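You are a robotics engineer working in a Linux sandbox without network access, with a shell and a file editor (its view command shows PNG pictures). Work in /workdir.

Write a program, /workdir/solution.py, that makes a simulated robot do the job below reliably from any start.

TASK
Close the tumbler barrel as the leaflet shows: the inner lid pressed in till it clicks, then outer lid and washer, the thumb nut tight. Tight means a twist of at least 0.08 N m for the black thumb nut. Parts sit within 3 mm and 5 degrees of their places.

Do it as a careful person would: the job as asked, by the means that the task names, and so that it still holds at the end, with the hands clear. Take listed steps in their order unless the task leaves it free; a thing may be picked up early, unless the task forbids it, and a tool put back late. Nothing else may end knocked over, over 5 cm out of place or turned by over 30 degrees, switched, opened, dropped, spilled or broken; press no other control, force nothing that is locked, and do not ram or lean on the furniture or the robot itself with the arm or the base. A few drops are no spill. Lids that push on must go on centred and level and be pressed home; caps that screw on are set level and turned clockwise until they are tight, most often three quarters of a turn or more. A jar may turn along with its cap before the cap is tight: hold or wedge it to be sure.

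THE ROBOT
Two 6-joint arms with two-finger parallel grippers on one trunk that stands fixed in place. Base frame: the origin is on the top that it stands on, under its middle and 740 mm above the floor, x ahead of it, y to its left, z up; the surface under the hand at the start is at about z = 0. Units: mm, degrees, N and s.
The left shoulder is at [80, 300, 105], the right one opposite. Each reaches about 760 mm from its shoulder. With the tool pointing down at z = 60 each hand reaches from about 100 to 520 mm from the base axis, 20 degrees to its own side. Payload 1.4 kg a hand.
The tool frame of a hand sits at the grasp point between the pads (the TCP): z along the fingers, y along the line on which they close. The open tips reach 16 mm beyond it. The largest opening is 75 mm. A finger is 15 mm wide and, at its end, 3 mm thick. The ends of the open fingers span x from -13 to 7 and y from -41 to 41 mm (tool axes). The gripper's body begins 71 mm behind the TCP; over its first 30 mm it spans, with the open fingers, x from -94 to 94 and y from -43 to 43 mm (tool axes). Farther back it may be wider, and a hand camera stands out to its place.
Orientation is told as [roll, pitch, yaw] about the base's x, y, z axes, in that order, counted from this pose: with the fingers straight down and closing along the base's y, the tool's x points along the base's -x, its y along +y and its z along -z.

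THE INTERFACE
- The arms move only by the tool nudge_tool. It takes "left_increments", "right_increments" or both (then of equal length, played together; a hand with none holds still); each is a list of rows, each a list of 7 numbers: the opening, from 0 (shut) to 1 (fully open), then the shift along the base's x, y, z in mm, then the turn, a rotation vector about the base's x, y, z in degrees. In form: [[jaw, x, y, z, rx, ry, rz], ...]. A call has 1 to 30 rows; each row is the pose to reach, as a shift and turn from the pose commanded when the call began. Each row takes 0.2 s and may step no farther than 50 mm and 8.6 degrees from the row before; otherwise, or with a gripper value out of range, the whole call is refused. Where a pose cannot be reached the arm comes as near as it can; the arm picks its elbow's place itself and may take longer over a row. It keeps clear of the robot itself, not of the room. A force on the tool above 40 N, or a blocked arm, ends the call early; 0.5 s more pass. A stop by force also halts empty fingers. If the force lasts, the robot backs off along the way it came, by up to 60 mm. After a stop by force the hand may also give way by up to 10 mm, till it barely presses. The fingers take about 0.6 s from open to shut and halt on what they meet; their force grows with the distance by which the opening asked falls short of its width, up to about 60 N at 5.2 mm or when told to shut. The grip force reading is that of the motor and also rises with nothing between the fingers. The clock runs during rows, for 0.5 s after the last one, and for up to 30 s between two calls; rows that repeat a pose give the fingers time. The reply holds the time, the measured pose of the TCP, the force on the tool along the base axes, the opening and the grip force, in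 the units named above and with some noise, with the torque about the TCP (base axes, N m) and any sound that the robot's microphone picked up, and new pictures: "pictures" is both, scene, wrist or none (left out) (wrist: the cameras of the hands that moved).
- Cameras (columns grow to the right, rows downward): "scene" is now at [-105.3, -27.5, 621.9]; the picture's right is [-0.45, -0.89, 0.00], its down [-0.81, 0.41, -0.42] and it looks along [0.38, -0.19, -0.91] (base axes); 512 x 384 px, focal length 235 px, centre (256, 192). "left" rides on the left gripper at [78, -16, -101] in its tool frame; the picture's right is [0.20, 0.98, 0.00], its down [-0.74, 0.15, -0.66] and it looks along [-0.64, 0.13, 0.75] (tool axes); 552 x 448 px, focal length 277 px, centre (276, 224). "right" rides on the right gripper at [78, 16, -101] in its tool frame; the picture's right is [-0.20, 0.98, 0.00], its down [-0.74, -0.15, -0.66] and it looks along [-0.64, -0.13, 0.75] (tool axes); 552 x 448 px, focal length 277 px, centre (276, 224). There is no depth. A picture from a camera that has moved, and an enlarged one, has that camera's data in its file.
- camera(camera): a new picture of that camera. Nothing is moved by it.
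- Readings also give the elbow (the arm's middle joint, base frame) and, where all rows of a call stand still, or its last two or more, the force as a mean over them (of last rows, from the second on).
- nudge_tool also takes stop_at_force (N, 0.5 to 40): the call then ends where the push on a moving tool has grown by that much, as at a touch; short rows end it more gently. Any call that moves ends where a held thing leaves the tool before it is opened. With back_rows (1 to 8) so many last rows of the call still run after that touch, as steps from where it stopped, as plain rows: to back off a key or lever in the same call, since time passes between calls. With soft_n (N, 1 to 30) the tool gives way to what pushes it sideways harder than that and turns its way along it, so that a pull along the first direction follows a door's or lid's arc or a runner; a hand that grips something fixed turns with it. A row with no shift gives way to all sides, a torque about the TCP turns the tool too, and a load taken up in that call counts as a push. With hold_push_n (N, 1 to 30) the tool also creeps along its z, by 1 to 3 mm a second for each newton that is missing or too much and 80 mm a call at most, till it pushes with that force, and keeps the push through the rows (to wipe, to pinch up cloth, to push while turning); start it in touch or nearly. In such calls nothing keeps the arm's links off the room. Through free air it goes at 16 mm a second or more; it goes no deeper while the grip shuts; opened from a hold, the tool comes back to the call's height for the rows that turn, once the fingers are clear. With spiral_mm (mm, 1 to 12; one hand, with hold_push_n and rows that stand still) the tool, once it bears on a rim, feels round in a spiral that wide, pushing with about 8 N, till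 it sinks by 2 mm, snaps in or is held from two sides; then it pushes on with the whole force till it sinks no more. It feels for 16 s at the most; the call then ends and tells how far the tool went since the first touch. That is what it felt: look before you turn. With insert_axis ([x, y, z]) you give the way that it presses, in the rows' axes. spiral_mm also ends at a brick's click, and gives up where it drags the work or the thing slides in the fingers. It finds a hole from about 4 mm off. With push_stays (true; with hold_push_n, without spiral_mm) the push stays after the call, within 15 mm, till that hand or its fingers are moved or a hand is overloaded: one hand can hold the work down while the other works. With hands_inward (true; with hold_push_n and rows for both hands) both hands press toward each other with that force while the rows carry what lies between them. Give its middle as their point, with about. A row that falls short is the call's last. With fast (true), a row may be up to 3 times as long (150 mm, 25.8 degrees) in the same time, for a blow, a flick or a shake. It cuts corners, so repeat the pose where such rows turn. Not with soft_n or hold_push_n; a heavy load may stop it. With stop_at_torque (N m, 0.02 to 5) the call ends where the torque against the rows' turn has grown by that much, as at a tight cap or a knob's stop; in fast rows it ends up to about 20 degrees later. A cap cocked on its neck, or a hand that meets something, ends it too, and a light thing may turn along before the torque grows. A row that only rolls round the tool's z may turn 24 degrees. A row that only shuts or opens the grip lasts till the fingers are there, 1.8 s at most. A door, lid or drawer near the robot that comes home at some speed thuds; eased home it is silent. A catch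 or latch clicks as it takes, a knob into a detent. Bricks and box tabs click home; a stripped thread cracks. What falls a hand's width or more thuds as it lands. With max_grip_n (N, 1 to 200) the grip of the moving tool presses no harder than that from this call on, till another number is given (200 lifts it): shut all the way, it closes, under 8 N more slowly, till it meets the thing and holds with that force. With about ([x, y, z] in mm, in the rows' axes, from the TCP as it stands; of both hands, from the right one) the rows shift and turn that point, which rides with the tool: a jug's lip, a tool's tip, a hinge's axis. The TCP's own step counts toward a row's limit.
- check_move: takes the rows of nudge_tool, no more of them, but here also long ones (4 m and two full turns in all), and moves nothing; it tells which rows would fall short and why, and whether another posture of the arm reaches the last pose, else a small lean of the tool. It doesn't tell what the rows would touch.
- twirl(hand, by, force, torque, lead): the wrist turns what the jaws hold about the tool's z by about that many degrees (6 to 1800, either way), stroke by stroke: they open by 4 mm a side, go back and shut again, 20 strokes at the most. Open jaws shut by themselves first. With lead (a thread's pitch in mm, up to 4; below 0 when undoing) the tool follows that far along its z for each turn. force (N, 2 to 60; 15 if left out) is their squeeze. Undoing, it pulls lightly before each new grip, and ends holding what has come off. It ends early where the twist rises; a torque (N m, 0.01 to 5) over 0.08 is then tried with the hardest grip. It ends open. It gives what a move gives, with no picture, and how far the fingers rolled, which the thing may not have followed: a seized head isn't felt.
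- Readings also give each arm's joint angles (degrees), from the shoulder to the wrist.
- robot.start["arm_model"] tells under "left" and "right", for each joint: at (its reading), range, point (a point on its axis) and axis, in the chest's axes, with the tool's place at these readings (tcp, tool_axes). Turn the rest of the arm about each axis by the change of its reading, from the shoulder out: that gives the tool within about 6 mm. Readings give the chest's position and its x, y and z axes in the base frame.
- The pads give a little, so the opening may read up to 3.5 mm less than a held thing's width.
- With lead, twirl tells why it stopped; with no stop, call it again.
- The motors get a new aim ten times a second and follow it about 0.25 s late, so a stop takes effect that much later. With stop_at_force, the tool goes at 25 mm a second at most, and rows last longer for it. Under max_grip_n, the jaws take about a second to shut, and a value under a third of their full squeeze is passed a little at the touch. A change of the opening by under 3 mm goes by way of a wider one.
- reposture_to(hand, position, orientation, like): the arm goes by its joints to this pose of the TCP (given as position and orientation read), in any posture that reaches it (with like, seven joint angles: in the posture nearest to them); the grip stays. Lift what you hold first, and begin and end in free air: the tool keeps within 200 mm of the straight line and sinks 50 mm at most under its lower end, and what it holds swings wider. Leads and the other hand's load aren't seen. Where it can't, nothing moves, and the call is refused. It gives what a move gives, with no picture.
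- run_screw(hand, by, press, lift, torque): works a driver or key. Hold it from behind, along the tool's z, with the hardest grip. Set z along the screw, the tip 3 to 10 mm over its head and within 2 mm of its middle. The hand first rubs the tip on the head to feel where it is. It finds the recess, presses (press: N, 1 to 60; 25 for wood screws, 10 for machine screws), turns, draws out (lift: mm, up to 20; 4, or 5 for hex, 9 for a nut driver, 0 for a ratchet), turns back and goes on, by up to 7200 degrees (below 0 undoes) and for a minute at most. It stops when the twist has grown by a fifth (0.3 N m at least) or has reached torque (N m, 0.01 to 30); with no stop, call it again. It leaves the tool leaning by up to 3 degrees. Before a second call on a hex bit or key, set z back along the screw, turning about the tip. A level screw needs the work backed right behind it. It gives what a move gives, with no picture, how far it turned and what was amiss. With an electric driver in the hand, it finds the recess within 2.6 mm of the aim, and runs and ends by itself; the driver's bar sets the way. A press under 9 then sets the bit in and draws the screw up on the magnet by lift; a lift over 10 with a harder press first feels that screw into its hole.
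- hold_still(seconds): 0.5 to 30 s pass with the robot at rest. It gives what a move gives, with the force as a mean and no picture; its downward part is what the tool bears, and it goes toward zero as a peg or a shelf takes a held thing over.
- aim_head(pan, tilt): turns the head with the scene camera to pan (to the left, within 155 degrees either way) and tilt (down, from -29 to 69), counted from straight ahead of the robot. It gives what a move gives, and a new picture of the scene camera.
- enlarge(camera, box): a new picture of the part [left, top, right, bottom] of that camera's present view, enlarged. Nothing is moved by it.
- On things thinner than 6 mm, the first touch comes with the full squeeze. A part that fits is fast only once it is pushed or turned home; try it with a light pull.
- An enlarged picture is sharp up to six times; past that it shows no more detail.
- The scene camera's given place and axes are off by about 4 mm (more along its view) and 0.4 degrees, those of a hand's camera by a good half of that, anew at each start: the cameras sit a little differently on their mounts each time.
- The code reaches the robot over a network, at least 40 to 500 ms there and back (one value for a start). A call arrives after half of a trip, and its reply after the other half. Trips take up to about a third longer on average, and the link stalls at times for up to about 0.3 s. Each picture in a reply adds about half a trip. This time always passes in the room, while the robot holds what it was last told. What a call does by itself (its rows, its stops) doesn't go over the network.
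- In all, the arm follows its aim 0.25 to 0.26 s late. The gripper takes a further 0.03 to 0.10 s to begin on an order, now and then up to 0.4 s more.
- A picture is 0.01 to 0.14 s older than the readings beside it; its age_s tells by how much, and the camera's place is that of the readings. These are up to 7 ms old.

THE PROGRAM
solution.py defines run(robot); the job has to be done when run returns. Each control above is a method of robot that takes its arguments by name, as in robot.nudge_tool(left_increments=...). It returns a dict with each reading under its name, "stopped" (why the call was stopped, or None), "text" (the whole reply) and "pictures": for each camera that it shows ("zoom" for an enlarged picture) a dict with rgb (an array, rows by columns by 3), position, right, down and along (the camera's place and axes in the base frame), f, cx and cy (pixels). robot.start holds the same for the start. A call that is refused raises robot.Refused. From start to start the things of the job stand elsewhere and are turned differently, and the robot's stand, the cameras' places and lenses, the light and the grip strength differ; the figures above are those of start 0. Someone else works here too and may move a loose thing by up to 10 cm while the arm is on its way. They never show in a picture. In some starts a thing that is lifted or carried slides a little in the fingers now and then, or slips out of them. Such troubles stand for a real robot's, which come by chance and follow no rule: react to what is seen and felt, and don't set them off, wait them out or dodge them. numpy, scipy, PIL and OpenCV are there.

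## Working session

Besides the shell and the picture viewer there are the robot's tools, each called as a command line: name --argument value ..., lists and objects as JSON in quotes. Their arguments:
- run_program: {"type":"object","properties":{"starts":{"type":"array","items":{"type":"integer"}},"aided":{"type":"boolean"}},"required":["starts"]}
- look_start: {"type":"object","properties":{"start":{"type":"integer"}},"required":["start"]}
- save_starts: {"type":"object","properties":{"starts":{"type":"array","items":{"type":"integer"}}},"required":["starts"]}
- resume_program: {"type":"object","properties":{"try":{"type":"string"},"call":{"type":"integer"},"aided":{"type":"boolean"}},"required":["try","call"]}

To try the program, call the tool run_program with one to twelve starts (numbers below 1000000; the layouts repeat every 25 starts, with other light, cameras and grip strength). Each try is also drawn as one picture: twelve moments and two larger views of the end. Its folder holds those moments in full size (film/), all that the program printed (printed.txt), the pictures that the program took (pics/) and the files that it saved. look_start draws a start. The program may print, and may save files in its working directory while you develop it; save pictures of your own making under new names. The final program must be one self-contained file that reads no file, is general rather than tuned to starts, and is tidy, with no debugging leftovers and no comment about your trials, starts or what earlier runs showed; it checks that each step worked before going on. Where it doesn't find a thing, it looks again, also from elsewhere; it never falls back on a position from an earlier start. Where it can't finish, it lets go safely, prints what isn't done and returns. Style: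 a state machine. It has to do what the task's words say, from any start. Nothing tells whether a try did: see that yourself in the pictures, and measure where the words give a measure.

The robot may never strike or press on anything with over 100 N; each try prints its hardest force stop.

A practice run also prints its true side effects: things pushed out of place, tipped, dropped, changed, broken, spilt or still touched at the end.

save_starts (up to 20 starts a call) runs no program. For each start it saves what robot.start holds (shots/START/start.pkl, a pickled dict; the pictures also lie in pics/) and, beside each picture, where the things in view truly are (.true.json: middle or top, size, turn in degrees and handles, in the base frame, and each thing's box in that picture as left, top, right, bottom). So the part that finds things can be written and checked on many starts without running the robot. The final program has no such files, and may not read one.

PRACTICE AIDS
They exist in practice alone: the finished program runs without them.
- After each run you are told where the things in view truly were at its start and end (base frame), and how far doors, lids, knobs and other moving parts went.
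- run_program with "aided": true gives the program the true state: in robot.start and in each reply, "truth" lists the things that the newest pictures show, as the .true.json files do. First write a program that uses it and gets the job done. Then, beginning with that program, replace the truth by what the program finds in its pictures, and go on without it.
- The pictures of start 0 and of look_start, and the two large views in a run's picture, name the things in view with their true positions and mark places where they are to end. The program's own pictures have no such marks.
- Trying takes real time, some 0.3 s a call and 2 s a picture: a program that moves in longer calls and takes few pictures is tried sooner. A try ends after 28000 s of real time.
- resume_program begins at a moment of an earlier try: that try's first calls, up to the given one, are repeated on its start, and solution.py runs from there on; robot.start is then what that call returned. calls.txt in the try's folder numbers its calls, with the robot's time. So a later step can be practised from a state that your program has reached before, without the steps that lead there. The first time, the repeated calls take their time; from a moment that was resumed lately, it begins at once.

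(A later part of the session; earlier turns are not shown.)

```bash
cd /workdir && cat src/g_arm.py
```

```text
# ---------------------------------------------------------------- moving an arm

FULL_OPENING = 75.0
LINK_BALLS = 10
TIP = 15.0                              # the fingertips lie this far beyond the TCP
PARKED = {"left": np.array([0.0, -25, 85, 85, 0, -50]), "right": np.array([0.0, -25, 85, 85, 0, 50])}
STIFFNESS = np.array([80.0, 80.0, 80.0, 40.0, 40.0, 15.0])      # of the joints, N m per radian
# What may be amiss in the readings: six joint offsets, the wrist's sag, and a shift.
ERROR_SIZES = np.array([0.7, 1.3, 1.3, 3.5, 1.5, 3.0, 0.8, 7.0, 7.0, 4.0])
USUAL_ERRORS = np.array([0, 0, 0, 0, 0, 0, -1.8, 0, 0, 0])


class Trouble(Exception):
    """A step did not work out."""


class Arm:
    """Moves one arm by where its tool truly is: the readings are corrected by what its camera has seen."""

    def __init__(self, robot, side, room):
        self.robot, self.side, self.room = robot, side, room
        self.reading = robot.start
        self.first_joints = self.joints
        self.opening = FULL_OPENING
        self.errors = USUAL_ERRORS.copy()
        self.margin = 40.0
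        self.chance = np.random.default_rng(0)
        self.load = None
        self.vias = np.array([PARKED[side]] * 2)        # the joints by which it last went round something
        self.barred = []                # read poses that the robot has refused as too near to its body
        self.aim = self.read_pose       # the command, counted from the last reading in free air

    # -- readings and their errors

    def read(self, name):
        return np.array(self.reading[f"{self.side}_{name}"], float)

    @property
    def read_pose(self):
        return Rotation.from_euler("xyz", self.read("orientation"), degrees=True).as_matrix() @ DOWN, self.read("position")

    @property
    def joints(self):
        return inverse(self.side, *self.read_pose)

    def bent(self, joints, errors):
        true = joints + errors[:6]
        true[..., 3] += errors[6] * np.radians(joints[..., 1:4].sum(-1) - 180)
        return true

    def shift(self, errors):
        """The readings are about right where the arm began."""
        return (errors[7:10] + forward(self.side, self.first_joints)[1]
                - forward(self.side, self.bent(self.first_joints, errors))[1])

    def pose(self, joints=None, errors=None):
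        """The true tool axes and TCP."""
        errors = self.errors if errors is None else errors
        axes, tcp, _ = forward(self.side, self.bent(self.joints if joints is None else joints, errors))
        return axes, tcp + self.shift(errors)

    def joints_for(self, axes, tcp):
        true = inverse(self.side, axes, tcp - self.shift(self.errors))
        joints = true
        for _ in range(3):
            joints = joints + true - self.bent(joints, self.errors)
        return joints

    # -- keeping clear

    def balls(self, joints, opening=None):
        """Middles and radii of balls that cover the links (the first LINK_BALLS of them), the hand and its load."""
        axes, tcp = self.pose(joints)
        shoulder, elbow, wrist = (p[..., None, :] for p in forward(self.side, joints)[2])
        hand = hand_balls(self.side, opening or max(self.opening, float(self.read("grip_width"))))
        if self.load is not None:
            shape, held = self.load
            hand = np.vstack([hand, np.column_stack([circle(held, shape.radius - 5, shape.shoulder / 2, 8), np.full(8, 7.0)])])
        t = np.linspace(0, 1, LINK_BALLS // 2)[:, None]
        middles = [shoulder + (elbow - shoulder) * t, elbow + (wrist - elbow) * t,
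                   tcp[..., None, :] + np.einsum("...ij,kj->...ki", axes, hand[:, :3])]
        return np.concatenate(middles, -2), np.r_[35, 35, 35, 45, 55, 55, 50, 45, 42, 42, hand[:, 3]]

    def clearance(self, joints, ignore=(), opening=None, ground=True):
        """The least gap between the arm with its load and anything else, for one or many sets of joints."""
        points, radii = self.balls(np.nan_to_num(joints), opening)
        own = to_segment(points[..., LINK_BALLS:, :], points[..., :1, :], points[..., 4:5, :]) - 25 - radii[LINK_BALLS:]
        points, radii = points[..., 3:, :], radii[3:]
        distance = self.room.to_things(points, (*ignore, self.load and self.load[0]))
        other = ARM_AXIS["left" if self.side == "right" else "right"]
        distance = np.minimum(distance, to_box(points, other + [70, 0, 300], [220, 60, 300]))
        if ground:
            distance = np.minimum(distance, self.room.to_ground(points))
        return np.minimum(own.min(-1), (distance - radii).min(-1))

    def unwelcome(self, joints):
        """How much too near the hand is to the pole, or to a pose that the robot has refused, for many sets of joints."""
        axes, tcp, _ = forward(self.side, joints)
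        balls = hand_balls(self.side, 30)
        points = tcp[..., None, :] + np.einsum("...ij,kj->...ki", axes, balls[:, :3])
        gap = (to_segment(points, *POLE[:2]) - POLE[2] - balls[:, 3]).min(-1)
        apart = [np.linalg.norm(tcp - barred[1] + (axes - barred[0]) @ [-70, 0, -70], axis=-1) for barred in self.barred]
        return 1.5 * np.clip(36 - gap, 0, 16) + 40 - np.min([np.full(gap.shape, 40.0), *apart], 0)

    def plan(self, goal):
        """Joints to pass on a short way to the goal that keeps clear of everything, and the load level."""
        start = self.joints
        ends = np.array([start, goal])
        need = min(0.6 * self.margin, self.clearance(ends).min() - 3)

        def rate(vias, count):
            """The cost and the least gap of each way, from so many samples of its three legs."""
            t = np.linspace(0, 1, count)[:, None]
            corners = np.concatenate([np.tile(start, (len(vias), 1, 1)), vias, np.tile(goal, (len(vias), 1, 1))], 1)
            way = (corners[:, :-1, None] * (1 - t) + corners[:, 1:, None] * t).reshape(len(vias), -1, 6)
            gap = self.clearance(way)
            steps = np.linalg.norm(np.diff(way, axis=1) * [5, 5, 4, 3, 3, 1.5], axis=-1)
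            lack = np.maximum(self.margin - gap, 0) + 8 * np.maximum(need + 2 - gap, 0)
            if self.load is not None:
                lack += 15 * np.linalg.norm((self.pose(way)[0] @ self.load[1].axis)[..., :2], axis=-1)
            cost = (steps * (1 + 0.3 * (lack[:, 1:] + lack[:, :-1]))).sum(1)
            return cost + 500 * np.maximum(need + 1 - gap.min(1), 0), gap.min(1)

        best = np.linspace(start, goal, 4)[1:3]
        if rate(best[None], 20)[1][0] > min(self.margin, need + 1 + 0.3 * self.margin * (need >= 0.6 * self.margin)):
            return [goal]
        for count in (10, 20, 30):
            drawn_in = (PARKED[self.side] - ends) * [0, 1, 1, 1, 1, 0] * self.chance.random((90, 2, 1))
            vias = np.concatenate([ends + drawn_in, [best, self.vias[::-1]]])
            for spread in (20, 12, 25, 8, 5, 12, 3, 2, 0):
                best = vias[rate(vias, count)[0].argmin()]
                scatter = self.chance.normal(0, spread, (90, 2, 6)) * [1, 0.7, 0.7, 0.7, 0.5, 1.5]
                vias = np.clip(np.concatenate([best + scatter, [best]]), JOINT_LOW + 1, JOINT_HIGH - 1)
            if rate(best[None], 30)[1][0] >= need:
                self.vias = best
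                return [*best, goal]
        raise Trouble(f"the {self.side} arm has no free way")

    # -- moving

    def play(self, rows, **options):
        """Runs rows of (shift, turn) and gives the reason for a stop, if any."""
        jaw = min(max(self.opening / FULL_OPENING, 0.0), 1.0)
        increments = [[jaw, *map(float, row)] for row in rows]
        self.reading = self.robot.nudge_tool(**{self.side + "_increments": increments}, **options)
        self.room.heard += str(self.reading.get("heard") or "")
        stopped = self.reading["stopped"]
        self.aim = self.read_pose if stopped else (turn(rows[-1][3:]) @ self.aim[0], self.aim[1] + rows[-1][:3])
        if "robot's body" in self.reading["text"] and (len(rows) < 9 or norm(self.aim[1] - self.read_pose[1]) > 8):
            self.barred.append(self.read_pose)
        return stopped

    def poses_between(self, start, goal, pace):
        """Read poses on the straight way by the joints, a row apart; the last one is repeated."""
        for count in range(1, 200):
            axes, tcp, _ = forward(self.side, np.linspace(start, goal, count + 1))
            turns = turn_vector(axes[1:] @ axes[:-1].transpose(0, 2, 1))
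            if np.linalg.norm(np.diff(tcp, axis=0), axis=1).max() <= pace and np.linalg.norm(turns, axis=1).max() <= 7.5:
                break
        return [*zip(axes[1:], tcp[1:]), (axes[-1], tcp[-1])]

    def follow(self, poses, **options):
        """Through read poses, one a row."""
        from_axes, origin = self.read_pose
        for first in range(0, len(poses), 30):
            part = poses[first:first + 30]
            stopped = self.play([np.r_[tcp - origin, turn_vector(axes @ from_axes.T)] for axes, tcp in part], **options)
            if stopped:
                return stopped
            from_axes, origin = part[-1]
        return None

    def travel(self, goal, exact=True):
        """To the goal, round whatever is in the way."""
        corners = [self.joints, *self.plan(goal)]
        stopped = self.follow([pose for a, b in zip(corners, corners[1:]) for pose in self.poses_between(a, b, 35)])
        if stopped:
            raise Trouble(f"the {self.side} arm was stopped on its way: {stopped}")
        if exact and norm(self.pose()[1] - self.pose(goal)[1]) > 25:
            raise Trouble(f"the {self.side} arm fell short")
        self.aim = self.read_pose

    def set_opening(self, opening, **options):
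        self.opening = opening
        return self.play([np.zeros(6)], **options)

    def park(self):
        if np.abs(self.joints - PARKED[self.side]).max() > 4:
            self.set_opening(4.0)
            self.travel(PARKED[self.side])

    def steps_to(self, joints, start):
        """The shift and turn from a read pose to one or many sets of joints."""
        if np.min(joint_room(joints)) < -3:
            raise Trouble(f"the {self.side} arm does not reach that far")
        axes, tcp, _ = forward(self.side, joints)
        return np.concatenate([tcp - start[1], turn_vector(axes @ start[0].T)], -1)

    def step_to(self, axes, tcp):
        """The shift and turn of the readings that take the tool to a true pose."""
        return self.steps_to(self.joints_for(axes, tcp), self.read_pose)

    def nudge(self, step, pace=12.0):
        """Changes the command by a short step, in a straight line. A stretched arm is given time to stop swaying."""
        calm = 3 if norm((self.read("position") - ARM_AXIS[self.side])[:2]) > 430 else 1
        count = max(int(max(norm(step[:3]) / pace, norm(step[3:]) / 5)) + 1, calm)
        self.run_through([step * min(k / count, 1) for k in range(1, min(count + calm + 1, 31))])

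    def run_through(self, rows):
        stopped = self.play(rows)
        if stopped:
            raise Trouble(f"the {self.side} arm was stopped: {stopped}")

    def move(self, axes, tcp, tolerance=1.5):
        """In a straight line through free air to a true pose, correcting for friction till it is met."""
        for attempt in range(9):
            step = self.step_to(axes, tcp)
            if attempt and norm(step[:3]) < tolerance and norm(step[3:]) < max(tolerance, 0.6):
                break
            if attempt > 2 and norm(step[:3]) > 4 + tolerance:
                break
            self.nudge(step * (0.8 if attempt else 1))
        if norm(self.pose()[1] - tcp) > 3 + tolerance:
            raise Trouble(f"the {self.side} arm was held up")
        self.aim = self.read_pose

    def rise(self, height, up=UP):
        """Straight up by about that much, or as far as the arm reaches."""
        axes, tcp = self.pose()
        heights = np.linspace(0, max(height, 0), 13)
        within = joint_room(self.joints_for(axes[None].repeat(13, 0), tcp + np.outer(heights, up))) > -1
        self.move(axes, tcp + up * heights[max(np.r_[within, False].argmin() - 1, 0)], 3)

    def lower(self, axes, tcp, up, stride=2.5):
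        """Step by step down the line through `tcp` along `up`, till there or till the tool bears on something.
        Gives the height that is left."""
        stalled, give = False, norm(self.steps_to(self.leading(self.joints, up * 2.5), self.read_pose)[:3])
        for count in range(40):
            now_axes, before = self.pose()
            height = (before - tcp) @ up
            if height < 0.3:
                break
            down = stride if stalled else min(stride, height + 0.2)
            step = self.step_to(now_axes, before - up * down)
            self.nudge(step if stalled else step + 0.7 * self.step_to(axes, tcp + up * height))
            stalled = (before - self.pose()[1]) @ up < 0.4 * down
            if not stalled:
                self.aim = self.read_pose
            elif norm(self.aim[1] - self.read_pose[1]) > max(give, 3.5) + 2.5 * (count < 3):
                break
        return float((self.pose()[1] - tcp) @ up)

    def leading(self, joints, force):
        """The joints to command so that the soft arm, held at these joints, pushes with this force."""
        shifts = self.pose(joints[..., None, :] + 0.01 * np.eye(6))[1] - self.pose(joints)[1][..., None, :]
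        return joints + np.degrees(shifts / np.radians(0.01) / 1000 @ force / STIFFNESS)

    def push(self, force, line=None, pace=4.0):
        """Bears with this force on what the tool touches, keeping to a line (tool axes, a point) if one is given."""
        joints = self.joints
        if line is not None:
            way = unit(force)
            joints = self.joints_for(line[0], line[1] + way * ((self.pose()[1] - line[1]) @ way))
        self.nudge(self.steps_to(self.leading(joints, force), self.aim), pace)

    def sink(self, axes, tcp, up, force):
        """Pushes down the line through `tcp` till the tool goes no farther. Gives the height that is left."""
        for _ in range(12):
            before = self.pose()[1]
            self.push(-up * force, (axes, tcp))
            if (before - self.pose()[1]) @ up < 0.6 or (self.pose()[1] - tcp) @ up < -8:
                break
        return float((self.pose()[1] - tcp) @ up)

    def ease(self):
        """Takes all push away."""
        if norm(self.aim[1] - self.read_pose[1]) > 1:
            self.push(np.zeros(3))
```

```bash
cd /workdir && cat src/h_hand.py
```

```text
# ---------------------------------------------------------------- a hand with its camera

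EYE_AXES = {"right": Rotation.from_matrix([[-0.203, 0.9792, 0], [-0.7386, -0.1531, -0.6566],
                                           [-0.6429, -0.1332, 0.7543]]).as_matrix()}
EYE_AXES["left"] = EYE_AXES["right"] * [[-1, 1, -1], [1, -1, 1], [1, -1, 1]]
EYE_PLACE = {"right": np.array([78.25, 16.2, -100.05]), "left": np.array([78.25, -16.2, -100.05])}
# The finger on the side of +y, from its pad: corners of its body, and edges (from, to, outward) that the camera sees.
FINGER = np.array([(x, y, z) for z, back, thick in ((15, -6, 2.5), (-1, -19, 5.5), (-25, -36, 10), (-62, -80, 17))
                   for x in (back, 6.5) for y in (0, thick)], float)
FINGER_EDGES = np.array([[(-18.4, 0, -1), (-8.8, 0, 10), (-1, -1, 1)], [(-4, 0, 14.9), (4, 0, 14.9), (0, 0, 1)],
                         [(6.5, 7.94, -15), (6.5, 3.56, 8), (0, 1, 0)]])
GOOD_FIT, FAIR_FIT = 0.55, 0.45
YAWS = np.arange(-180, 180, 6.0)
PLAY = 20.0                             # how much wider than a part the fingers open


class Hand(Arm):
    """An arm that looks at things with its own camera, and learns the errors of its readings from that."""

    def __init__(self, robot, side, room):
        super().__init__(robot, side, room)
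        self.eye = EYE_PLACE[side].copy()
        self.lens = View(robot.start["pictures"][side])
        self.lens.pos, self.lens.axes = EYE_PLACE[side], EYE_AXES[side]
        self.eye_known = False
        self.marks, self.misfit = [], 0.0       # what it has seen, and how badly the errors explain that
        self.lookouts = []                      # the joints at which it has taken its bearings

    @property
    def ready(self):
        return len(self.lookouts) >= 3

    def both_fingers(self, points):
        points = points + [0, float(self.read("grip_width")) / 2, 0]
        return points, points * [1, -1, 1]

    def snap(self, point, radius):
        """An enlarged picture of a ball, all in the tool frame, and the joints at which it was taken."""
        box = self.lens.box(point + EYE_PLACE[self.side] - self.eye, radius)
        if box is None:
            return None, None
        view = View(self.robot.enlarge(camera=self.side, box=box)["pictures"]["zoom"])
        axes = view.axes.T @ EYE_AXES[self.side]
        joints = inverse(self.side, axes, view.pos - axes @ EYE_PLACE[self.side])
        view.pos, view.axes = self.eye, EYE_AXES[self.side]
        return view, joints

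    def find_eye(self):
        """Measures where the camera sits on the hand, from the edges of the open fingers."""
        view, _ = self.snap(np.array([-5.0, 0.0, 0.0]), 50)
        view.pos = EYE_PLACE[self.side]
        begin, end, outward = (np.repeat(FINGER_EDGES[:, k], 12, 0) for k in range(3))
        points = begin + (end - begin) * np.tile(np.linspace(0, 1, 12), 3)[:, None]
        points, ahead, outside = (np.vstack(self.both_fingers(points + 0.01 * way)) for way in (0, end - begin, outward))
        scale, kinds = view.scale(points[0]), np.full(len(points), "dark")
        for span in (7, 6, 5, 4, 3, 2, 1.5, 1, 1):
            pixels = view.project(points)
            normals = (view.project(ahead) - pixels)[:, ::-1] * [1, -1]
            normals *= (np.sign((normals * (view.project(outside) - pixels)).sum(1)) / np.hypot(*normals.T))[:, None]
            offset, strength = find_edges(view, pixels, normals, kinds, span * scale)
            jacobian = np.stack([((view.project(points - 0.01 * e) - pixels) * normals).sum(1) for e in np.eye(3)], 1)
            jacobian, offset, change = jacobian * 100 / scale, offset / scale, np.zeros(3)
            for width in (1, 0.5, 0.3, 0.2):
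                w = np.clip(strength / 0.2, 0, 1) / (1 + ((offset - jacobian @ change) / (width * span)) ** 2) ** 2
                change = np.linalg.solve((jacobian.T * w) @ jacobian + 0.01 * np.eye(3), (jacobian.T * w) @ offset)
            view.pos = view.pos + change
        if w.mean() > 0.4 and norm(view.pos - EYE_PLACE[self.side]) < 12:
            self.eye, self.eye_known = view.pos, True

    def fit_errors(self):
        """The errors of the readings with which each part is seen at one place from everywhere, and the misfit."""
        joints, points, directions, doubts = (np.array([mark[k] for mark in self.marks]) for k in range(4))
        stays = [mark[4] for mark in self.marks]
        groups = [(stay, np.array([s is stay for s in stays])) for stay in dict.fromkeys(stays)]

        def misfit(x):
            axes, tcp = self.pose(joints, USUAL_ERRORS + x * ERROR_SIZES)
            seen = np.hstack([tcp + np.einsum("nij,nj->ni", axes, points),
                              np.degrees(np.einsum("nij,nj->ni", axes[:, :2], directions))])
            parts = [x]
            for stay, rows in groups:
                values = np.vstack([seen[rows], stay.values])
                spread = np.vstack([doubts[rows], stay.doubts])
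                off = ((values - np.average(values, 0, spread ** -2.0)) / spread).ravel()
                parts.append(off * np.sqrt(2 / (1 + np.sqrt(1 + off ** 2 / 4))))
            return np.concatenate(parts)

        fit = least_squares(misfit, (self.errors - USUAL_ERRORS) / ERROR_SIZES)
        return USUAL_ERRORS + fit.x * ERROR_SIZES, 2 * fit.cost

    def hide_hand(self, view, spare=None):
        for finger in self.both_fingers(FINGER):
            view.block(finger)
        if self.load is not None and self.load[0] is not spare:
            load, held = self.load
            view.block(np.concatenate([circle(held, load.radius + 0.7, z) for z in (0, load.shoulder)]))

    def look(self, shape, guess, spread, tilt_doubt=10.0, height_doubt=30.0, rises=(0.0,)):
        """Finds a part near the guess. Gives it in the tool frame, with the joints of that moment."""
        local = guess.within(*self.pose())
        view, joints = self.snap(local.at(shape.shoulder * 0.6), np.hypot(shape.radius, shape.shoulder * 0.4) + spread + 2)
        if view is None:
            return Sighting(local.foot, local.axis), self.joints
        self.hide_hand(view, shape)
        in_hand = self.load is not None and self.load[0] is shape
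        return locate(view, shape, local, spread, tilt_doubt, height_doubt, rises, any_colour=in_hand), joints

    def find(self, shape, guess, *doubts):
        """Like look, but gives the part in the base frame."""
        seen, joints = self.look(shape, guess, *doubts)
        return seen.moved(*self.pose(joints))

    def sight(self, shape, spread):
        """Looks at a part where the room has it, and notes what is seen. Gives the sighting, or None."""
        room = self.room
        guess, stay = room.parts[shape], room.stays[shape]
        rises = (0.0,) if spread < 12 else (-spread / 2, 0.0, spread / 2)
        seen, joints = self.look(shape, guess, spread, 10 if stay.level or shape is WASHER else 20, 30, rises)
        pose = seen.moved(*self.pose(joints))
        expected = norm(pose.foot - guess.foot) < 4 and angle(pose.axis, guess.axis) < 3
        if seen.support < (FAIR_FIT if expected else GOOD_FIT) or seen.seen < 0.55:
            return None
        if shape is WASHER:
            if stay.level:
                line = pose.at(1) - Sighting(self.eye).moved(*self.pose(joints)).foot
                pose = Sighting(pose.at(1) - UP + line * (guess.foot[2] + 1 - pose.at(1)[2]) / line[2], UP, pose.support)
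            room.parts[shape] = pose
            if self.ready:
                return pose
        point = seen.at(shape.shoulder)
        off, lean = norm(point - self.eye) * (0.002 + 0.03 / shape.radius), 0.2 + 20 / shape.radius
        if shape is WASHER:
            off, lean = 3 * off, 15.0
        self.marks.append([joints, point, seen.axis, [off, off, off, lean, lean], stay])
        fit = self.fit_errors()
        if fit[1] > self.misfit + 25:           # more than the arm's errors can explain: the part has been moved
            room.put(shape, pose)
            self.marks[-1][-1] = room.stays[shape]
            fit = self.fit_errors()
        self.errors, self.misfit = fit
        return room.update(shape, seen.moved(*self.pose(joints)))

    def in_view(self, joints, shape, pose):
        """Whether the camera would have a free view of a part, for one or many sets of joints."""
        axes, tcp = self.pose(joints)
        rim = np.concatenate([circle(pose, shape.radius, z, 6) for z in (0, shape.shoulder)])
        local = np.einsum("...ji,...kj->...ki", axes, rim - tcp[..., None, :])
        pixels = self.lens.project(local)
        free = self.lens.shows(pixels, 12).all(-1) & (np.linalg.norm(local - self.eye, axis=-1).max(-1) < 380)
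        rays = local - self.eye
        rays /= np.linalg.norm(rays, axis=-1, keepdims=True)
        screens = [(np.array([x, y * (self.opening / 2 + 3), z]), r)
                   for x, z, r in ((0, 10, 6), (-8, -5, 13), (-20, -30, 24)) for y in (1, -1)]
        if self.load is not None:
            screens.append((self.load[1].at(self.load[0].shoulder), self.load[0].radius))
        hidden = np.any([np.linalg.norm(np.cross(rays, p - self.eye), axis=-1) < r for p, r in screens], 0)
        eye, top = (tcp + axes @ self.eye)[..., None, :], pose.at(shape.shoulder + 3)
        line = top + (eye - top) * np.linspace(0.1, 0.8, 8)[:, None]
        steep = (eye - top)[..., 0, :] @ pose.axis > 0.7 * np.linalg.norm(eye - top, axis=-1)[..., 0]
        ignore = (shape, *(s for s, p in self.room.parts.items() if norm((p.foot - pose.foot)[:2]) < 8))
        return free & steep & (hidden.mean(-1) < 0.2) & (self.room.to_things(line, ignore).min(-1) > 0.6 * shape.radius)

    def overview(self):
        """The camera's whole picture in the base frame, with the fingers and the load hidden."""
        view = View(self.robot.camera(camera=self.side)["pictures"][self.side])
        view.pos, view.axes = self.eye, EYE_AXES[self.side]
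        self.hide_hand(view)
        view.block(grid([-90, 5], [-45, 45], [-62, -80]))
        axes, tcp = self.pose()
        view.pos, view.axes = tcp + axes @ view.pos, view.axes @ axes.T
        return view

    def viewpoint(self, shape, pose, near=None, unlike=(), lowest=30):
        """Joints from which a part is well seen, near the given ones or unlike some others; None if there are none."""
        chance, count = self.chance, 5000
        axes = (spin(2, chance.uniform(-180, 180, count)) @ spin(1, chance.uniform(-40, 8, count) * chance.random(count))
                @ spin(0, chance.normal(0, 5, count)) @ DOWN)
        sideways = 30 if self.load is None else 40 + 1.6 * self.load[0].radius
        local = chance.uniform([-50, -sideways, lowest], [25, sideways, 190], (count, 3))
        joints = self.joints_for(axes, pose.at(shape.shoulder) - np.einsum("nij,nj->ni", axes, local))
        fits = joint_room(joints) > 2
        joints, local = joints[fits], local[fits]
        if len(joints):
            fits = self.in_view(joints, shape, pose)
            joints, local = joints[fits], local[fits]
        if not len(joints):
            return None
        gap = self.clearance(joints)
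        cost = 0.25 * np.linalg.norm(local, axis=1) + 4 * np.maximum(self.margin - gap, 0) + 3 * self.unwelcome(joints)
        cost += np.linalg.norm((joints - (self.joints if near is None else near)) * [1, 1, 1, 1, 1, 0.5], axis=1) * (
            0.1 if near is None else 1.0)
        if len(unlike):
            apart = np.linalg.norm((joints[:, None] - np.array(unlike)) * [1, 0.5, 0.5, 1, 1, 1], axis=2).min(1)
            cost -= np.minimum(apart, 90)
        cost[gap < 0.7 * self.margin] = np.inf
        return joints[cost.argmin()] if np.isfinite(cost.min()) else None

    def get_bearings(self):
        """Learns the camera's place and the arm's errors by looking at the large parts from several sides."""
        room = self.room
        self.set_opening(FULL_OPENING)
        large = [shape for shape in (room.barrel, INNER, OUTER, UPTURNED) if shape in room.parts]
        large.sort(key=lambda shape: abs(norm(room.parts[shape].foot - ARM_AXIS[self.side]) - 280))
        for shape in large * 3 + [shape for shape in (NUT, WASHER) if shape in room.parts] * 3:
            if not self.eye_known:
                self.find_eye()
            joints = self.viewpoint(shape, room.parts[shape], unlike=self.lookouts)
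            if joints is None:
                continue
            self.travel(joints)
            if not self.eye_known:
                continue
            others = [s for s in large if s is not shape and self.in_view(self.joints, s, room.parts[s])]
            sighted = [self.sight(s, 15 if len(self.marks) > 1 else 45) for s in [shape] + others[:1]]
            if any(sighted):
                self.lookouts.append(joints)
                self.margin = (30.0, 22.0, 18.0)[len(self.lookouts) - 1]
            if sighted[0] is None and shape is room.barrel:
                self.miss(shape)
            if self.ready:
                return
        raise Trouble(f"the {self.side} hand's camera does not find the parts")

    def miss(self, shape):
        self.room.forget(shape)
        raise Trouble(f"the {shape.name} is not where it was")

    # -- taking and placing

    def rate_stances(self, shape, held, target, yaws, rises, ignore=()):
        """Merit of bringing a part, held like that, to the target at each yaw; -inf where it cannot be done."""
        axes, tcp = stance(held, target, yaws)
        joints = self.joints_for(axes, tcp + np.multiply.outer(rises, target.axis)[:, None])
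        opening = shape.grip.width + PLAY
        room = joint_room(joints).min(0)
        gap = self.clearance(joints, (shape, *ignore), opening, ground=False).min(0)
        tips = np.vstack([(FINGER[:8] + [0, y / 2, 0]) * [1, side, 1] for side in (1, -1) for y in (opening, shape.grip.width)])
        ground = self.room.to_ground(tcp[:, None] + tips @ axes.transpose(0, 2, 1)).min(1)
        merit = (np.minimum(room, 12) + np.minimum(gap, 25) + 4 * np.minimum(ground, 3)
                 - self.unwelcome(joints).max(0) - np.abs(joints[0, :, 4:]) @ [0.1, 0.04])
        return np.where((room > 0) & (gap > 1) & (ground > 0.2), merit, -np.inf)

    def best_yaw(self, shape, held, target, rises, ignore=()):
        """The best yaw for a stance, with the part in the camera's sight if that can be, and its merit."""
        axes, tcp = stance(held, target, YAWS)
        top = target.at(shape.shoulder)
        line = top + (tcp + axes @ self.eye - top)[:, None] * np.linspace(0.3, 0.9, 5)[:, None]
        hidden = np.clip(0.6 * shape.radius - self.room.to_things(line, (shape, *ignore)).min(1), 0, 25)
        merits = self.rate_stances(shape, held, target, YAWS, rises, ignore) - hidden
        if shape is WASHER and self.room.on_rib(target):
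            askew = np.abs(wrap(2 * (YAWS + 90 - self.room.board[2])) / 2)
            merits = np.where(askew < 25, merits - 0.6 * askew, -np.inf)
        return YAWS[merits.argmax()], merits.max()

    def wheel(self, held, target, start, end, pace=8.0, force=0.0, **options):
        """Turns the tool about a part's axis from one yaw to another, pushing down the axis all the way."""
        yaws = np.r_[np.linspace(start, end, int(abs(end - start) / pace) + 2)[1:], end]
        joints = self.leading(self.joints_for(*stance(held, target, yaws)), -target.axis * force)
        return self.play(self.steps_to(joints, self.aim), **options)

    def grip(self, shape, force=None):
        """Shuts the fingers; tells whether they hold something as wide as the part's grip."""
        self.set_opening(0.0, max_grip_n=force or shape.grip.force)
        return self.holds(shape)

    def release(self):
        """Takes the push off the load and opens the fingers; gives where the load is left."""
        self.ease()
        (shape, held), self.load = self.load, None
        pose = held.moved(*self.pose())
        self.set_opening(shape.grip.width + 14)
        return pose

    def holds(self, shape):
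        return max(shape.grip.width - 4.5, 0.3) < self.read("grip_width") < shape.grip.width + 2.5

    def measure_load(self):
        """Measures how the part sits in the fingers, where it may have slid. Tells whether it is seen there."""
        shape, held = self.load
        tries = ((held, 4, 10), (Sighting(held.at(-6), held.axis), 4, 10), (held, 12, 20))
        best = Sighting(held.foot, held.axis)
        for guess, spread, lean in tries if self.holds(shape) else ():
            seen, _ = self.look(shape, guess.moved(*self.pose()), spread, lean)
            best = max(best, seen, key=lambda pose: pose.support)
            if best.support > GOOD_FIT:
                break
        if shape is NUT:                        # the pads square it up, better than its outline tells
            best = Sighting(best.at(9) - 9 * unit(best.axis * [1, 0, 1]), best.axis * [1, 0, 1], best.support)
        if best.support > FAIR_FIT:
            self.load = shape, best
        return best.support > FAIR_FIT

    def check_load(self):
        """How the part sits in the fingers."""
        if not self.measure_load():
            raise Trouble(f"the {self.load[0].name} is not in the hand as it should be")
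        return self.load[1]


def nominal_hold(shape, tilt=0, flat=False):
    """A part in the tool frame, when the fingers take it while they lean outward by `tilt`.
    They cannot reach below a part that lies flat."""
    sin, cos = np.sin(np.radians(tilt)), np.cos(np.radians(tilt))
    axis = np.array([-sin, 0, -cos])
    tips = max(shape.grip.tips, 0.3) if flat else shape.grip.tips
    return Sighting([0, shape.grip.off, TIP - 4] - axis * (tips + 4 * cos + 5 * abs(sin)), axis)


def yaw_of(held, target, axes):
    """The yaw of the stance that is nearest to these tool axes."""
    about_up = swing(target.axis, UP) @ axes @ DOWN @ swing(UP, DOWN @ held.axis)
    return float(np.degrees(np.arctan2(about_up[1, 0], about_up[0, 0])))


def stance(held, target, yaw):
    """The tool's axes and TCP that put a part, held like that, at the target."""
    axes = swing(UP, target.axis) @ spin(2, yaw) @ swing(DOWN @ held.axis, UP) @ DOWN
    return axes, target.foot - axes @ held.foot
```

```bash
cd /workdir && head -c 29000 src/i_job.py
```

```text
# ---------------------------------------------------------------- the job

STEPS = {INNER: "the inner lid pressed in", OUTER: "the outer lid put on", WASHER: "the washer put on",
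         NUT: "the thumb nut tightened"}
HOVER = {INNER: 100.0, OUTER: 124.0, WASHER: 128.0, NUT: 126.0}     # of the part's foot, for the last look
# How far aside to feel for the way in; None stands for a firmer try where the part has sunk deepest so far.
FEEL = [0, *np.linspace(1.8, 2.2, 5), None, *np.linspace(3.2, 5, 12), None]
HEAD_POSES = ((-15, 60), (-40, 52), (10, 66))
TILTS = (0, 8, 14, -12, 20, -20, 28, 36, 44)
MOST_TROUBLES, MOST_TRIES = 10, 25      # in one step
MOST_SECONDS, MOST_TURNS = 1900.0, 11   # for the whole job, and of the nut
TIGHT, NIP = 0.14, 8.0                  # N m, and the degrees by which the nut is turned beyond that
NUT_PUSH, NUT_GRIP = 13.0, 20.0
NUT_EASY = 12.0                         # a grip that lets the nut line up with the stud


class Job:
    """A state machine. Each state is a method that does one step, checks it, and gives the next state."""

    def __init__(self, robot):
        self.robot, self.room = robot, Room()
        self.hands = [Hand(robot, side, self.room) for side in ARM_AXIS]
        self.hand = self.hands[1]
        self.todo = list(STEPS)
        self.tilt, self.yaw, self.line = 0, 0.0, None
        self.origin = self.aside = None         # where the held part lay flat, and where it is to be set down
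        self.astray = False                     # the part has left the hand, and may be on the barrel
        self.tight, self.turns = False, 0.0     # of the nut
        self.troubles = self.tries = 0

    @property
    def part(self):
        if self.hand.load is not None:
            return self.hand.load[0]
        return UPTURNED if self.todo[0] is OUTER and UPTURNED in self.room.parts else self.todo[0]

    def seat(self):
        barrel = self.room.parts[self.room.barrel]
        return Sighting(barrel.at(SEAT[self.part]), barrel.axis)

    def run(self, state):
        while state is not None:
            try:
                state = state()
            except Exception as trouble:            # whatever it is, the arms must be brought to a safe end
                print(f"Trouble: {trouble}")
                self.troubles += 1
                if self.hand.reading["t"] > MOST_SECONDS or self.turns > MOST_TURNS:
                    self.troubles = max(self.troubles, MOST_TROUBLES)
                state = (self.recover if self.troubles < MOST_TROUBLES else
                         self.give_up if self.troubles < MOST_TROUBLES + 3 else None)
        print("Not done: " + ", ".join(STEPS[part] for part in self.todo) if self.todo else "The barrel is closed.")

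    # -- finding things

    def head_views(self, pan, tilt):
        """The head camera's whole picture, and a sharp one of the work area."""
        whole = self.robot.aim_head(pan=pan, tilt=tilt)["pictures"]["scene"]
        view = View(whole)
        pixels = np.clip(view.project(grid([-70, 300, 660], [-550, 340], [0])), 0, view.size)
        tile = np.ceil((np.ptp(pixels, axis=0) / view.size).max() * view.size[0] / 8) * np.array([4, 3])
        corner = np.clip(np.rint((pixels.min(0) + pixels.max(0)) / 2 - tile), 0, view.size - 2 * tile)
        boxes = [[int(x) for x in (*(corner + tile * k), *(corner + tile * (k + 1)))] for k in grid([0, 1], [0, 1])]
        return view, stitch(whole, [self.robot.enlarge(camera="scene", box=box)["pictures"]["zoom"] for box in boxes])

    def hide_robot(self, view):
        self.room.block_fixtures(view)
        for hand in self.hands:
            view.block(balls=np.column_stack(hand.balls(hand.joints)))
        return view

    def missing(self):
        """What has yet to be found, the large things first."""
        wanted = [self.room.barrel] + [part for part in (INNER, OUTER, NUT, WASHER) if part in self.todo]
        return [shape for shape in wanted if not self.room.knows(shape)]

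    def spot_parts(self, view, shapes, closer):
        """Finds the parts in a picture of the table. `closer` gives a second opinion on a doubtful one."""
        room = self.room

        def best_sighting(shape):
            for pose in [p for p in candidates(view, shape, room.hints(shape)) if room.could_lie(shape, p)][:3]:
                if pose.support < 0.72 or pose.seen < 0.8:
                    pose = closer(shape, pose)
                rested = room.rested(shape, pose, view.pos)
                if (pose.support * min(pose.seen / 0.7, 1) > GOOD_FIT and room.could_lie(shape, rested)
                        and norm(rested.foot - pose.foot) < 0.3 * norm(rested.foot - view.pos)):
                    return rested
            return Sighting([0, 0, 0])

        for wanted in shapes:
            for shape in set(room.parts) - room.stale:
                view.block(np.concatenate([circle(room.parts[shape], r + 2, z) for r, top in shape.bulk for z in (0, top)]))
            forms = (OUTER, UPTURNED) if wanted is OUTER and self.troubles else (wanted,)
            shape, pose = max(((form, best_sighting(form)) for form in forms), key=lambda found: found[1].support)
            if pose.support:
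                room.put(shape, pose, 3.0)

    def look_round(self, shapes):
        """Looks for parts in the whole picture of the hand's camera."""
        view = self.hand.overview()
        self.room.block_fixtures(view)
        self.spot_parts(view, shapes, lambda shape, pose: self.hand.find(shape, pose, 10))

    def survey(self):
        """With both arms drawn back, the head looks for what is missing."""
        room = self.room
        if room.leaflet is None:
            reply = self.robot.aim_head(pan=20 - 10 * self.troubles, tilt=55) if self.troubles else self.robot.start
            room.leaflet = find_leaflet(View(reply["pictures"]["scene"]))
        if room.leaflet is None:
            raise Trouble("the leaflet is not seen")
        for hand in self.hands:
            hand.park()

        def closer(shape, pose):
            box = whole.box(pose.at(shape.shoulder / 2), shape.radius + 35)
            if box is None:
                return pose
            close = self.hide_robot(View(self.robot.enlarge(camera="scene", box=box)["pictures"]["zoom"]))
            return locate(close, shape, pose, 25, lean_doubt(shape), 8)

        for pan, tilt in HEAD_POSES:
            whole, view = self.head_views(pan, tilt)
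            self.hide_robot(view)
            if room.board is None:
                room.board = find_board(view)
            self.spot_parts(view, self.missing(), closer)
            if not self.missing() and room.board is not None:
                break
        if room.board is None:
            raise Trouble("the board is not seen")
        return self.proceed(self.sweep)

    def proceed(self, search):
        """The next state; `search` if the barrel or the next part has to be found first."""
        if not self.room.knows(self.room.barrel):
            return search
        return self.search_barrel if self.astray else self.choose if self.room.knows(self.todo[0]) else search

    def sweep(self):
        """What the head does not see, the hands' cameras look for all over the table."""
        for hand in sorted(self.hands, key=lambda hand: hand is not self.hand):
            self.use(hand)
            for x, y in grid([40, 230, 420], [-450, -280, -110, 60, 230]):
                joints = hand.viewpoint(OUTER, Sighting([x, y, 0]), lowest=120)
                if joints is not None:
                    hand.travel(joints, exact=False)
                    self.look_round(self.missing())
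                    if self.proceed(None):
                        return self.proceed(None)
        self.room.misses.clear()
        raise Trouble(f"the {self.missing()[0].name} is nowhere to be seen")

    def search_barrel(self):
        """Looks whether a part that has left the fingers lies on the barrel."""
        hand, room, shape = self.hand, self.room, self.todo[0]
        hand.set_opening(FULL_OPENING)
        barrel = room.parts[room.barrel]
        joints = hand.viewpoint(room.barrel, barrel, unlike=[hand.joints], lowest=60)
        if joints is not None:
            hand.travel(joints)
            seen = max((hand.find(form, barrel, 15) for form in (room.barrel, AFTER[shape])), key=lambda pose: pose.support)
            if seen.support > GOOD_FIT:
                barrel = room.update(room.barrel, seen)
            for height, spread in ((SEAT[shape], 6), (ENTRY[shape], 8), (82, 45)):
                pose = hand.find(shape, Sighting(barrel.at(height)), spread, 20)
                if pose.support > GOOD_FIT and pose.seen > 0.55 and room.on_barrel(pose):
                    room.put(shape, pose)
                    self.astray = False
                    return self.next_part if self.sits(pose) else self.choose
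            if seen.support < FAIR_FIT:
                hand.miss(room.barrel)
        self.astray = False
        return self.proceed(self.survey)

    # -- bringing a part to the barrel

    def use(self, hand):
        if hand is not self.hand:
            self.hand.park()
            self.hand = hand

    def hold_for(self, pose, tilt):
        return nominal_hold(self.part, tilt, flat=not self.room.on_rib(pose))

    def take_merit(self, hand, pose, tilt):
        ignore = (self.room.barrel,) if self.room.on_barrel(pose) else ()
        return hand.best_yaw(self.part, self.hold_for(pose, tilt), pose, [0, self.part.grip.rise], ignore)

    def fit_merits(self, hand, held):
        """The merit of each yaw for putting the part on the barrel, and for turning it if it is the nut."""
        shape, seat, ignore = self.part, self.seat(), (self.room.barrel,)
        merits = hand.rate_stances(shape, held, seat, YAWS, [0, HOVER[shape] - SEAT[shape]], ignore)
        if shape is NUT:
            turning = hand.rate_stances(shape, nominal_hold(shape), seat, YAWS, [0, 6], ignore)
            merits = np.min([merits] + [np.roll(turning, k) for k in range(-4, 5)], 0)
        return merits

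    def choose(self):
        """Chooses the hand and its lean. A part that no hand can both take and fit is first set aside."""
        shape, pose = self.part, self.room.parts[self.part]
        self.tries += 1
        if self.tries > MOST_TRIES:
            return self.give_up

        def merit(hand, tilt, stance_merit):
            return stance_merit + 5 * hand.ready - 0.55 * abs(tilt)

        takes = {(hand, tilt): merit(hand, tilt, self.take_merit(hand, pose, tilt)[1]) for hand in self.hands for tilt in TILTS}
        fits = {(hand, tilt): merit(hand, tilt, 0 if shape is UPTURNED else self.fit_merits(hand, self.hold_for(pose, tilt)).max())
                for hand, tilt in takes if abs(tilt) <= shape.grip.lean}
        direct, taker, fitter = max(fits, key=lambda way: takes[way] + fits[way]), max(takes, key=takes.get), max(fits, key=fits.get)
        if not np.isfinite(takes[taker] + fits[fitter]):
            self.room.forget(shape)
            raise Trouble(f"the {shape.name} cannot be brought to the barrel")
        self.aside = None
        if takes[direct] + fits[direct] < takes[taker] + fits[fitter] - 35:
            self.aside = self.spot_for(taker[0], self.hold_for(pose, taker[1]), fitter[0])
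        if self.aside is None and not np.isfinite(takes[direct] + fits[direct]):
            raise Trouble(f"there is no place to set the {shape.name} down")
        hand, self.tilt = direct if self.aside is None else taker
        self.use(hand)
        if not hand.ready:
            hand.get_bearings()
            return self.choose
        return self.pick

    def spot_for(self, hand, held, taker):
        """A free place where one hand can set the part down and the other, or the same, take it upright; or None."""
        def merit(spot):
            return (hand.best_yaw(self.part, held, spot, [0, 35])[1] + self.take_merit(taker, spot, 0)[1] + spot.foot[2]
                    + 0.5 * min(self.room.to_things(spot.foot, (self.part,)) - self.part.radius, 40)
                    - 0.02 * norm(spot.foot - self.room.parts[self.room.barrel].foot))

        spots = [Sighting(spot) for spot in self.room.free_spots(self.part)
                 if 120 < norm(spot - ARM_AXIS[taker.side]) < 480 and 120 < norm(spot - ARM_AXIS[hand.side]) < 540]
        spot = max(spots[::len(spots) // 60 + 1], key=merit, default=None)
        return spot if spot is not None and np.isfinite(merit(spot)) else None

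    def pick(self):
        hand, room, shape = self.hand, self.room, self.part
        hand.set_opening(shape.grip.width + PLAY)
        pose = room.parts[shape]
        hold, (yaw, _) = self.hold_for(pose, self.tilt), self.take_merit(hand, pose, self.tilt)
        axes, tcp = stance(hold, pose, yaw)
        hand.travel(hand.joints_for(axes, tcp + pose.axis * shape.grip.rise))
        for height, spread in ((14, 15), (4, 4)):
            before, pose = pose, hand.sight(shape, spread)
            if pose is None:
                hand.miss(shape)
            if norm(pose.foot - before.foot) > 12 or angle(pose.axis, before.axis) > 8:
                return self.choose
            axes, tcp = stance(hold, pose, yaw)
            hand.move(axes, tcp + pose.axis * height, 0.25 * height)
        if hand.lower(axes, tcp, pose.axis) > 4.5:
            raise Trouble(f"the fingers do not get down beside the {shape.name}")
        hand.ease()
        held = pose.within(*hand.pose())
        if not hand.grip(shape):
            raise Trouble(f"the fingers missed the {shape.name}")
        hand.load, self.origin = (shape, held), pose if room.stays[shape].level else None
        del room.parts[shape]
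        if shape is NUT and self.is_in(pose):
            return self.screw
        hand.rise(max(STUD_TOP + 10 - pose.foot[2], 20) if room.on_barrel(pose) else 35)
        held = hand.check_load()
        if shape is UPTURNED:
            return self.turn_over
        if shape is not WASHER and (hold.foot - held.foot) @ held.axis > 4.5:
            raise Trouble(f"the {shape.name} hangs by the very fingertips")
        return self.set_aside if self.aside else self.carry

    def set_aside(self):
        """Sets the part down where that is planned, else where it came from, else on any free place."""
        hand, shape = self.hand, self.part
        spot, self.aside = self.aside or self.origin or self.spot_for(hand, hand.load[1], hand), None
        yaw, merit = hand.best_yaw(shape, hand.load[1], spot, [0, 30]) if spot else (0, -np.inf)
        if not np.isfinite(merit):
            self.origin = None
            raise Trouble(f"there is no place to set the {shape.name} down")
        hand.travel(hand.joints_for(*stance(hand.load[1], Sighting(spot.at(30), spot.axis), yaw)))
        hand.measure_load()
        axes, tcp = stance(hand.load[1], spot, yaw)
        hand.move(axes, tcp + spot.axis * 10, 1 if shape is WASHER else 2)
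        hand.lower(axes, tcp - spot.axis * 8, spot.axis)
        self.room.put(shape, hand.release())
        hand.rise(shape.grip.rise)
        return self.proceed(self.survey)

    def turn_over(self):
        """Stands the upturned lid on its rim, and draws the rim's top back till the lid falls right side up."""
        hand, width = self.hand, 2 * UPTURNED.radius
        leans = np.radians(np.linspace(-18, 40, 16))

        def on_edge(drawn=0.0):
            """The place where the lid will lie, in the frame of a tool that has been drawn back."""
            held = hand.load[1]
            down = unit(np.cross(held.axis, np.cross(held.foot, held.axis)))
            level = turn(np.cross(down, held.axis) * np.degrees(leans[0]))
            return Sighting(held.at(11) + down * width / 2 + level @ held.axis * (width / 2 - drawn), -level @ down)

        def merits(spot):
            return np.min([hand.rate_stances(UPTURNED, on_edge(drawn), spot, YAWS, [-18, 15]) for drawn in (0, 50, 100)], 0)

        spots = [Sighting(spot) for spot in self.room.free_spots(UPTURNED)]
        spot = max(spots[::len(spots) // 60 + 1], default=None,
                   key=lambda s: merits(s).max() + 0.5 * min(self.room.to_things(s.foot), width)
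                   - 0.03 * norm(s.foot - hand.pose()[1]))
        if spot is None or not np.isfinite(merits(spot).max()):
            raise Trouble("there is no room to turn the outer lid over")
        yaw = YAWS[merits(spot).argmax()]
        hand.travel(hand.joints_for(*stance(on_edge(), Sighting(spot.at(20)), yaw)))
        hand.check_load()
        axes, tcp = stance(on_edge(), spot, yaw)
        back = stance(on_edge(1), spot, yaw)[1] - tcp
        hand.move(axes, tcp + UP * 10, 2)
        hand.lower(axes, tcp - UP * 15, UP)
        hand.push(-UP * 3)
        hand.load = None
        hand.grip(UPTURNED, 4.0)
        arc = width * (np.outer(np.sin(leans), back) + np.outer(np.cos(leans) - 0.15 * leans, UP))      # pressing ever harder
        hand.play(np.column_stack([arc - arc[0], np.zeros_like(arc)]))
        hand.set_opening(10.0)
        hand.move(axes, tcp + back * 100 - UP * 10, 10)
        return self.survey

    def carry(self):
        """Takes the part to where the barrel is seen beside it, and then over the barrel."""
        hand, room, shape = self.hand, self.room, self.part
        for look_first in (True, False):
            held = hand.load[1]
            merits = self.fit_merits(hand, held)
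            if not np.isfinite(merits.max()):
                raise Trouble(f"the {shape.name} cannot be fitted as it is held")
            self.yaw, seat = YAWS[merits.argmax()], self.seat()
            axes, tcp = stance(held, Sighting(seat.at(HOVER[shape] - SEAT[shape]), seat.axis), self.yaw)
            shy = np.cross(axes[:, 1], seat.axis) * (12 if shape in (WASHER, NUT) else 0)      # to leave the stud in view
            hover = hand.joints_for(axes, tcp + shy)
            if joint_room(hover) < -1:
                hover = hand.joints_for(axes, tcp)
            beside = hand.viewpoint(room.barrel, room.parts[room.barrel], near=hover) if look_first else None
            hand.travel(hover if beside is None else beside)
            hand.check_load()
            if beside is not None and hand.sight(room.barrel, 15) is None:
                hand.miss(room.barrel)
        return self.insert

    def aim(self):
        """The held part's seat, from a last look past it: at the stud's tip where that shows, else at the barrel."""
        hand, shape, stack = self.hand, self.part, self.room.barrel
        barrel = self.room.parts[stack]
        small = shape in (WASHER, NUT)
        pose = hand.find(stack, barrel, 3, *((2, 10) if small else (0.1, 0.1)))
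        if pose.support < 0.4 or norm(pose.at(80) - barrel.at(80)) > 8:
            hand.miss(stack)
        top = pose.at(80) + barrel.axis * (STUD_TOP - 80)
        if small:
            tip = hand.find(STUD_TIP, Sighting(top, barrel.axis), 2.5, 0.1, 0.01)
            top = tip.foot if tip.support > GOOD_FIT else top
        return Sighting(top - barrel.axis * (STUD_TOP - SEAT[shape]), barrel.axis)

    def insert(self):
        """Lowers the part into the barrel or over the stud. If it meets an edge, it feels about for the way in."""
        hand, shape = self.hand, self.part
        seat, entry = self.aim(), ENTRY[shape] - SEAT[shape]
        up, felt = seat.axis, {}
        if shape is NUT:
            hand.grip(NUT, NUT_EASY)
        for aside in FEEL:
            axes, tcp = stance(hand.load[1], seat, self.yaw)
            if aside is None:
                shift = np.mean([felt[height] for height in sorted(felt)[:3]], 0)
            else:
                shift = turn(up * 140 * len(felt)) @ np.cross(axes[:, 1], up) * aside
            tcp = tcp + shift
            if norm(np.cross(hand.pose()[1] - tcp, up)) > 6:
                hand.move(axes, tcp + up * (HOVER[shape] - SEAT[shape] - 3), 2)
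            hand.move(axes, tcp + up * (entry + 4), 0.5)
            hand.lower(axes, tcp + up * (entry - 8), up)
            height = hand.sink(axes, tcp, up, 5.5 if shape is not INNER else 15 if aside is None else 10)
            if aside is not None:
                felt[height] = shift
            self.line = axes, tcp
            if shape is INNER and self.room.clicked:
                return self.let_go
            left = (hand.check_load().moved(*hand.pose()).foot - seat.foot) @ up
            if left < entry - 5:
                return self.press if shape is INNER else self.screw if shape is NUT else self.let_go
            hand.ease()
            hand.rise(entry + 5 - left, up)
        raise Trouble(f"the {shape.name} does not go in")

    def snap_in(self):
        """Presses ever harder on the inner lid, or on its stud, till it clicks."""
        for force in range(11, 36, 3):
            if not self.room.clicked:
                self.hand.push(-self.seat().axis * force, self.line)
        if not self.room.clicked:
            raise Trouble("the inner lid does not click")

    def press(self):
        self.snap_in()
        return self.let_go

    def let_go(self):
        self.astray = True
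        if self.hand.load is not None:
            self.hand.release()
        self.hand.rise(142 - self.hand.pose()[1][2])
        return self.inspect

    def is_in(self, pose):
        """Whether the part is in the barrel's mouth or over the stud."""
        seat = self.seat()
        off = pose.foot - seat.foot
        return norm(np.cross(off, seat.axis)) < 3.5 and off @ seat.axis < ENTRY[self.part] - SEAT[self.part] - 5

    def sits(self, pose):
        """Whether the part is where it belongs, and as fast as it should be."""
        seat = self.seat()
        return (pose.support > GOOD_FIT and self.is_in(pose) and abs((pose.foot - seat.foot) @ seat.axis) < 3
                and angle(pose.axis, seat.axis) < (12 if self.part is WASHER else 4)
                and {INNER: self.room.clicked, NUT: self.room.clicked and self.tight}.get(self.part, True))

    def inspect(self):
        hand, room, shape = self.hand, self.room, self.part
        barrel = hand.find(AFTER[shape], room.parts[room.barrel], 6)
        if barrel.support > GOOD_FIT:
            room.update(room.barrel, barrel)
        if not self.sits(hand.find(shape, self.seat(), 5)):
            raise Trouble(f"the {shape.name} does not sit where it belongs")
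        return self.next_part

    def next_part(self):
        shape = self.todo.pop(0)
        self.room.parts.pop(shape, None)
        self.room.rebuild(AFTER[shape])
        self.astray, self.troubles, self.tries = False, 0, 0
        return self.proceed(self.survey) if self.todo else self.finish

    # -- the nut

    def screw(self):
        """Turns the nut clockwise, stroke by stroke and pressing on it, till it resists twice in a row."""
        hand, hold, up = self.hand, nominal_hold(NUT), self.seat().axis
        self.astray, self.tight, resisted = True, False, False
        nut = Sighting(hand.release().foot, up)
        yaw = yaw_of(hold, nut, hand.pose()[0])
        hand.move(*stance(hold, nut, yaw), 3)
        for stroke in range(40):
            if self.turns > MOST_TURNS:
                break
            first, last = free_arc(hand.rate_stances(NUT, hold, nut, YAWS, [0, 3], (self.room.barrel,)), yaw)
            if resisted:
                first = min(first, max(yaw, last + 50))
                last = max(last, first - 50)
            hand.wheel(hold, nut, yaw, first)
            seen = hand.find(NUT, nut, 3, 1, 3)
            if seen.support < GOOD_FIT:
                seen = hand.find(NUT, nut, 12, 1, 3)
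            nut = Sighting(seen.at(9) - up * 9 if seen.support > GOOD_FIT else nut.foot, up)
            hand.move(*stance(hold, nut, first), 0.6)
            if not hand.grip(NUT, NUT_GRIP):
                raise Trouble("the fingers missed the nut")
            push = min(8 + stroke / 2, NUT_PUSH)        # it keeps the barrel from turning along
            hand.push(-up * push, stance(hold, nut, first))
            stopped = hand.wheel(hold, nut, first, last, 2.0 if resisted else 8.0, push, stop_at_torque=TIGHT)
            yaw, again, resisted = yaw_of(hold, nut, hand.pose()[0]), resisted, "torque" in (stopped or "")
            self.turns += (first - yaw + 30) % 360 / 360 - 30 / 360
            self.tight = again and resisted and abs(wrap(first - yaw)) < 25 and self.room.clicked
            if self.tight:
                hand.grip(NUT)
                hand.wheel(hold, nut, yaw, yaw - NIP, 2.0, NUT_PUSH)
            hand.ease()
            hand.set_opening(NUT.grip.width + 12)
            if self.tight:
                return self.let_go
            if not self.room.clicked and (resisted or stroke > 24 or (nut.foot - self.seat().foot) @ up < 3.5):
                self.line = stance(hold, nut, yaw)
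                return self.press_stud
        raise Trouble("the nut does not get tight")

    def press_stud(self):
        """The inner lid has popped out again: the shut fingers press it home by the stud that shows above the nut."""
        hand, (axes, tcp), up = self.hand, self.line, self.seat().axis
        hand.rise(22, up)
        hand.set_opening(0.0)
        hand.move(axes, tcp + up * 18, 0.5)
        hand.lower(axes, tcp, up)
        self.snap_in()
        hand.ease()
        hand.rise(20, up)
        return self.search_barrel

    # -- endings

    def finish(self):
        for hand in self.hands:
            hand.park()

    def recover(self):
        """Gets the hand into free air. What it still holds is put back, to be taken anew."""
        hand, room = self.hand, self.room
        hand.ease()
        if hand.load is not None and (not hand.holds(self.part) or self.part is INNER and room.clicked):
            hand.load, self.astray = None, True
        if hand.load is None and hand.opening < 1:
            hand.set_opening(float(hand.read("grip_width")) + PLAY)
        if hand.clearance(hand.joints) < 15 or hand.pose()[1][2] < 70 or self.astray:
            hand.rise(45)
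        if hand.load is None:
            return self.proceed(self.survey) if room.board is not None else self.survey
        if room.barrel in room.stale:
            self.look_round([room.barrel])
        self.aside = None
        return self.set_aside

    def give_up(self):
        """Sets down what is in the hand, and draws the arms back."""
        hand = self.hand
        if self.troubles <= MOST_TROUBLES and self.recover() == self.set_aside:
            self.set_aside()
        if hand.load is not None:
            axes, tcp = hand.pose()
            hand.lower(axes, tcp * [1, 1, 0], UP, 5)
            hand.release()
            hand.rise(45)
        return self.finish


def free_arc(merits, yaw):
    """The ends of the run of workable yaws around the given one: the anticlockwise end first."""
    def end(way):
        steps = yaw + way * np.arange(0, 240, 6.0)
        good = merits[np.rint((wrap(steps) + 180) / 6).astype(int) % len(merits)] > 15
        return steps[max(np.r_[good, False].argmin() - 1, 0)]

    first, last = end(1), end(-1)
    spare = max(first - last - 180, 0) / 2
    return first - spare, last + spare


def run(robot):
    job = Job(robot)
    job.run(job.survey)
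```

```bash
cd /workdir && tail -c +29001 src/i_job.py
```

```text
(no output)
```

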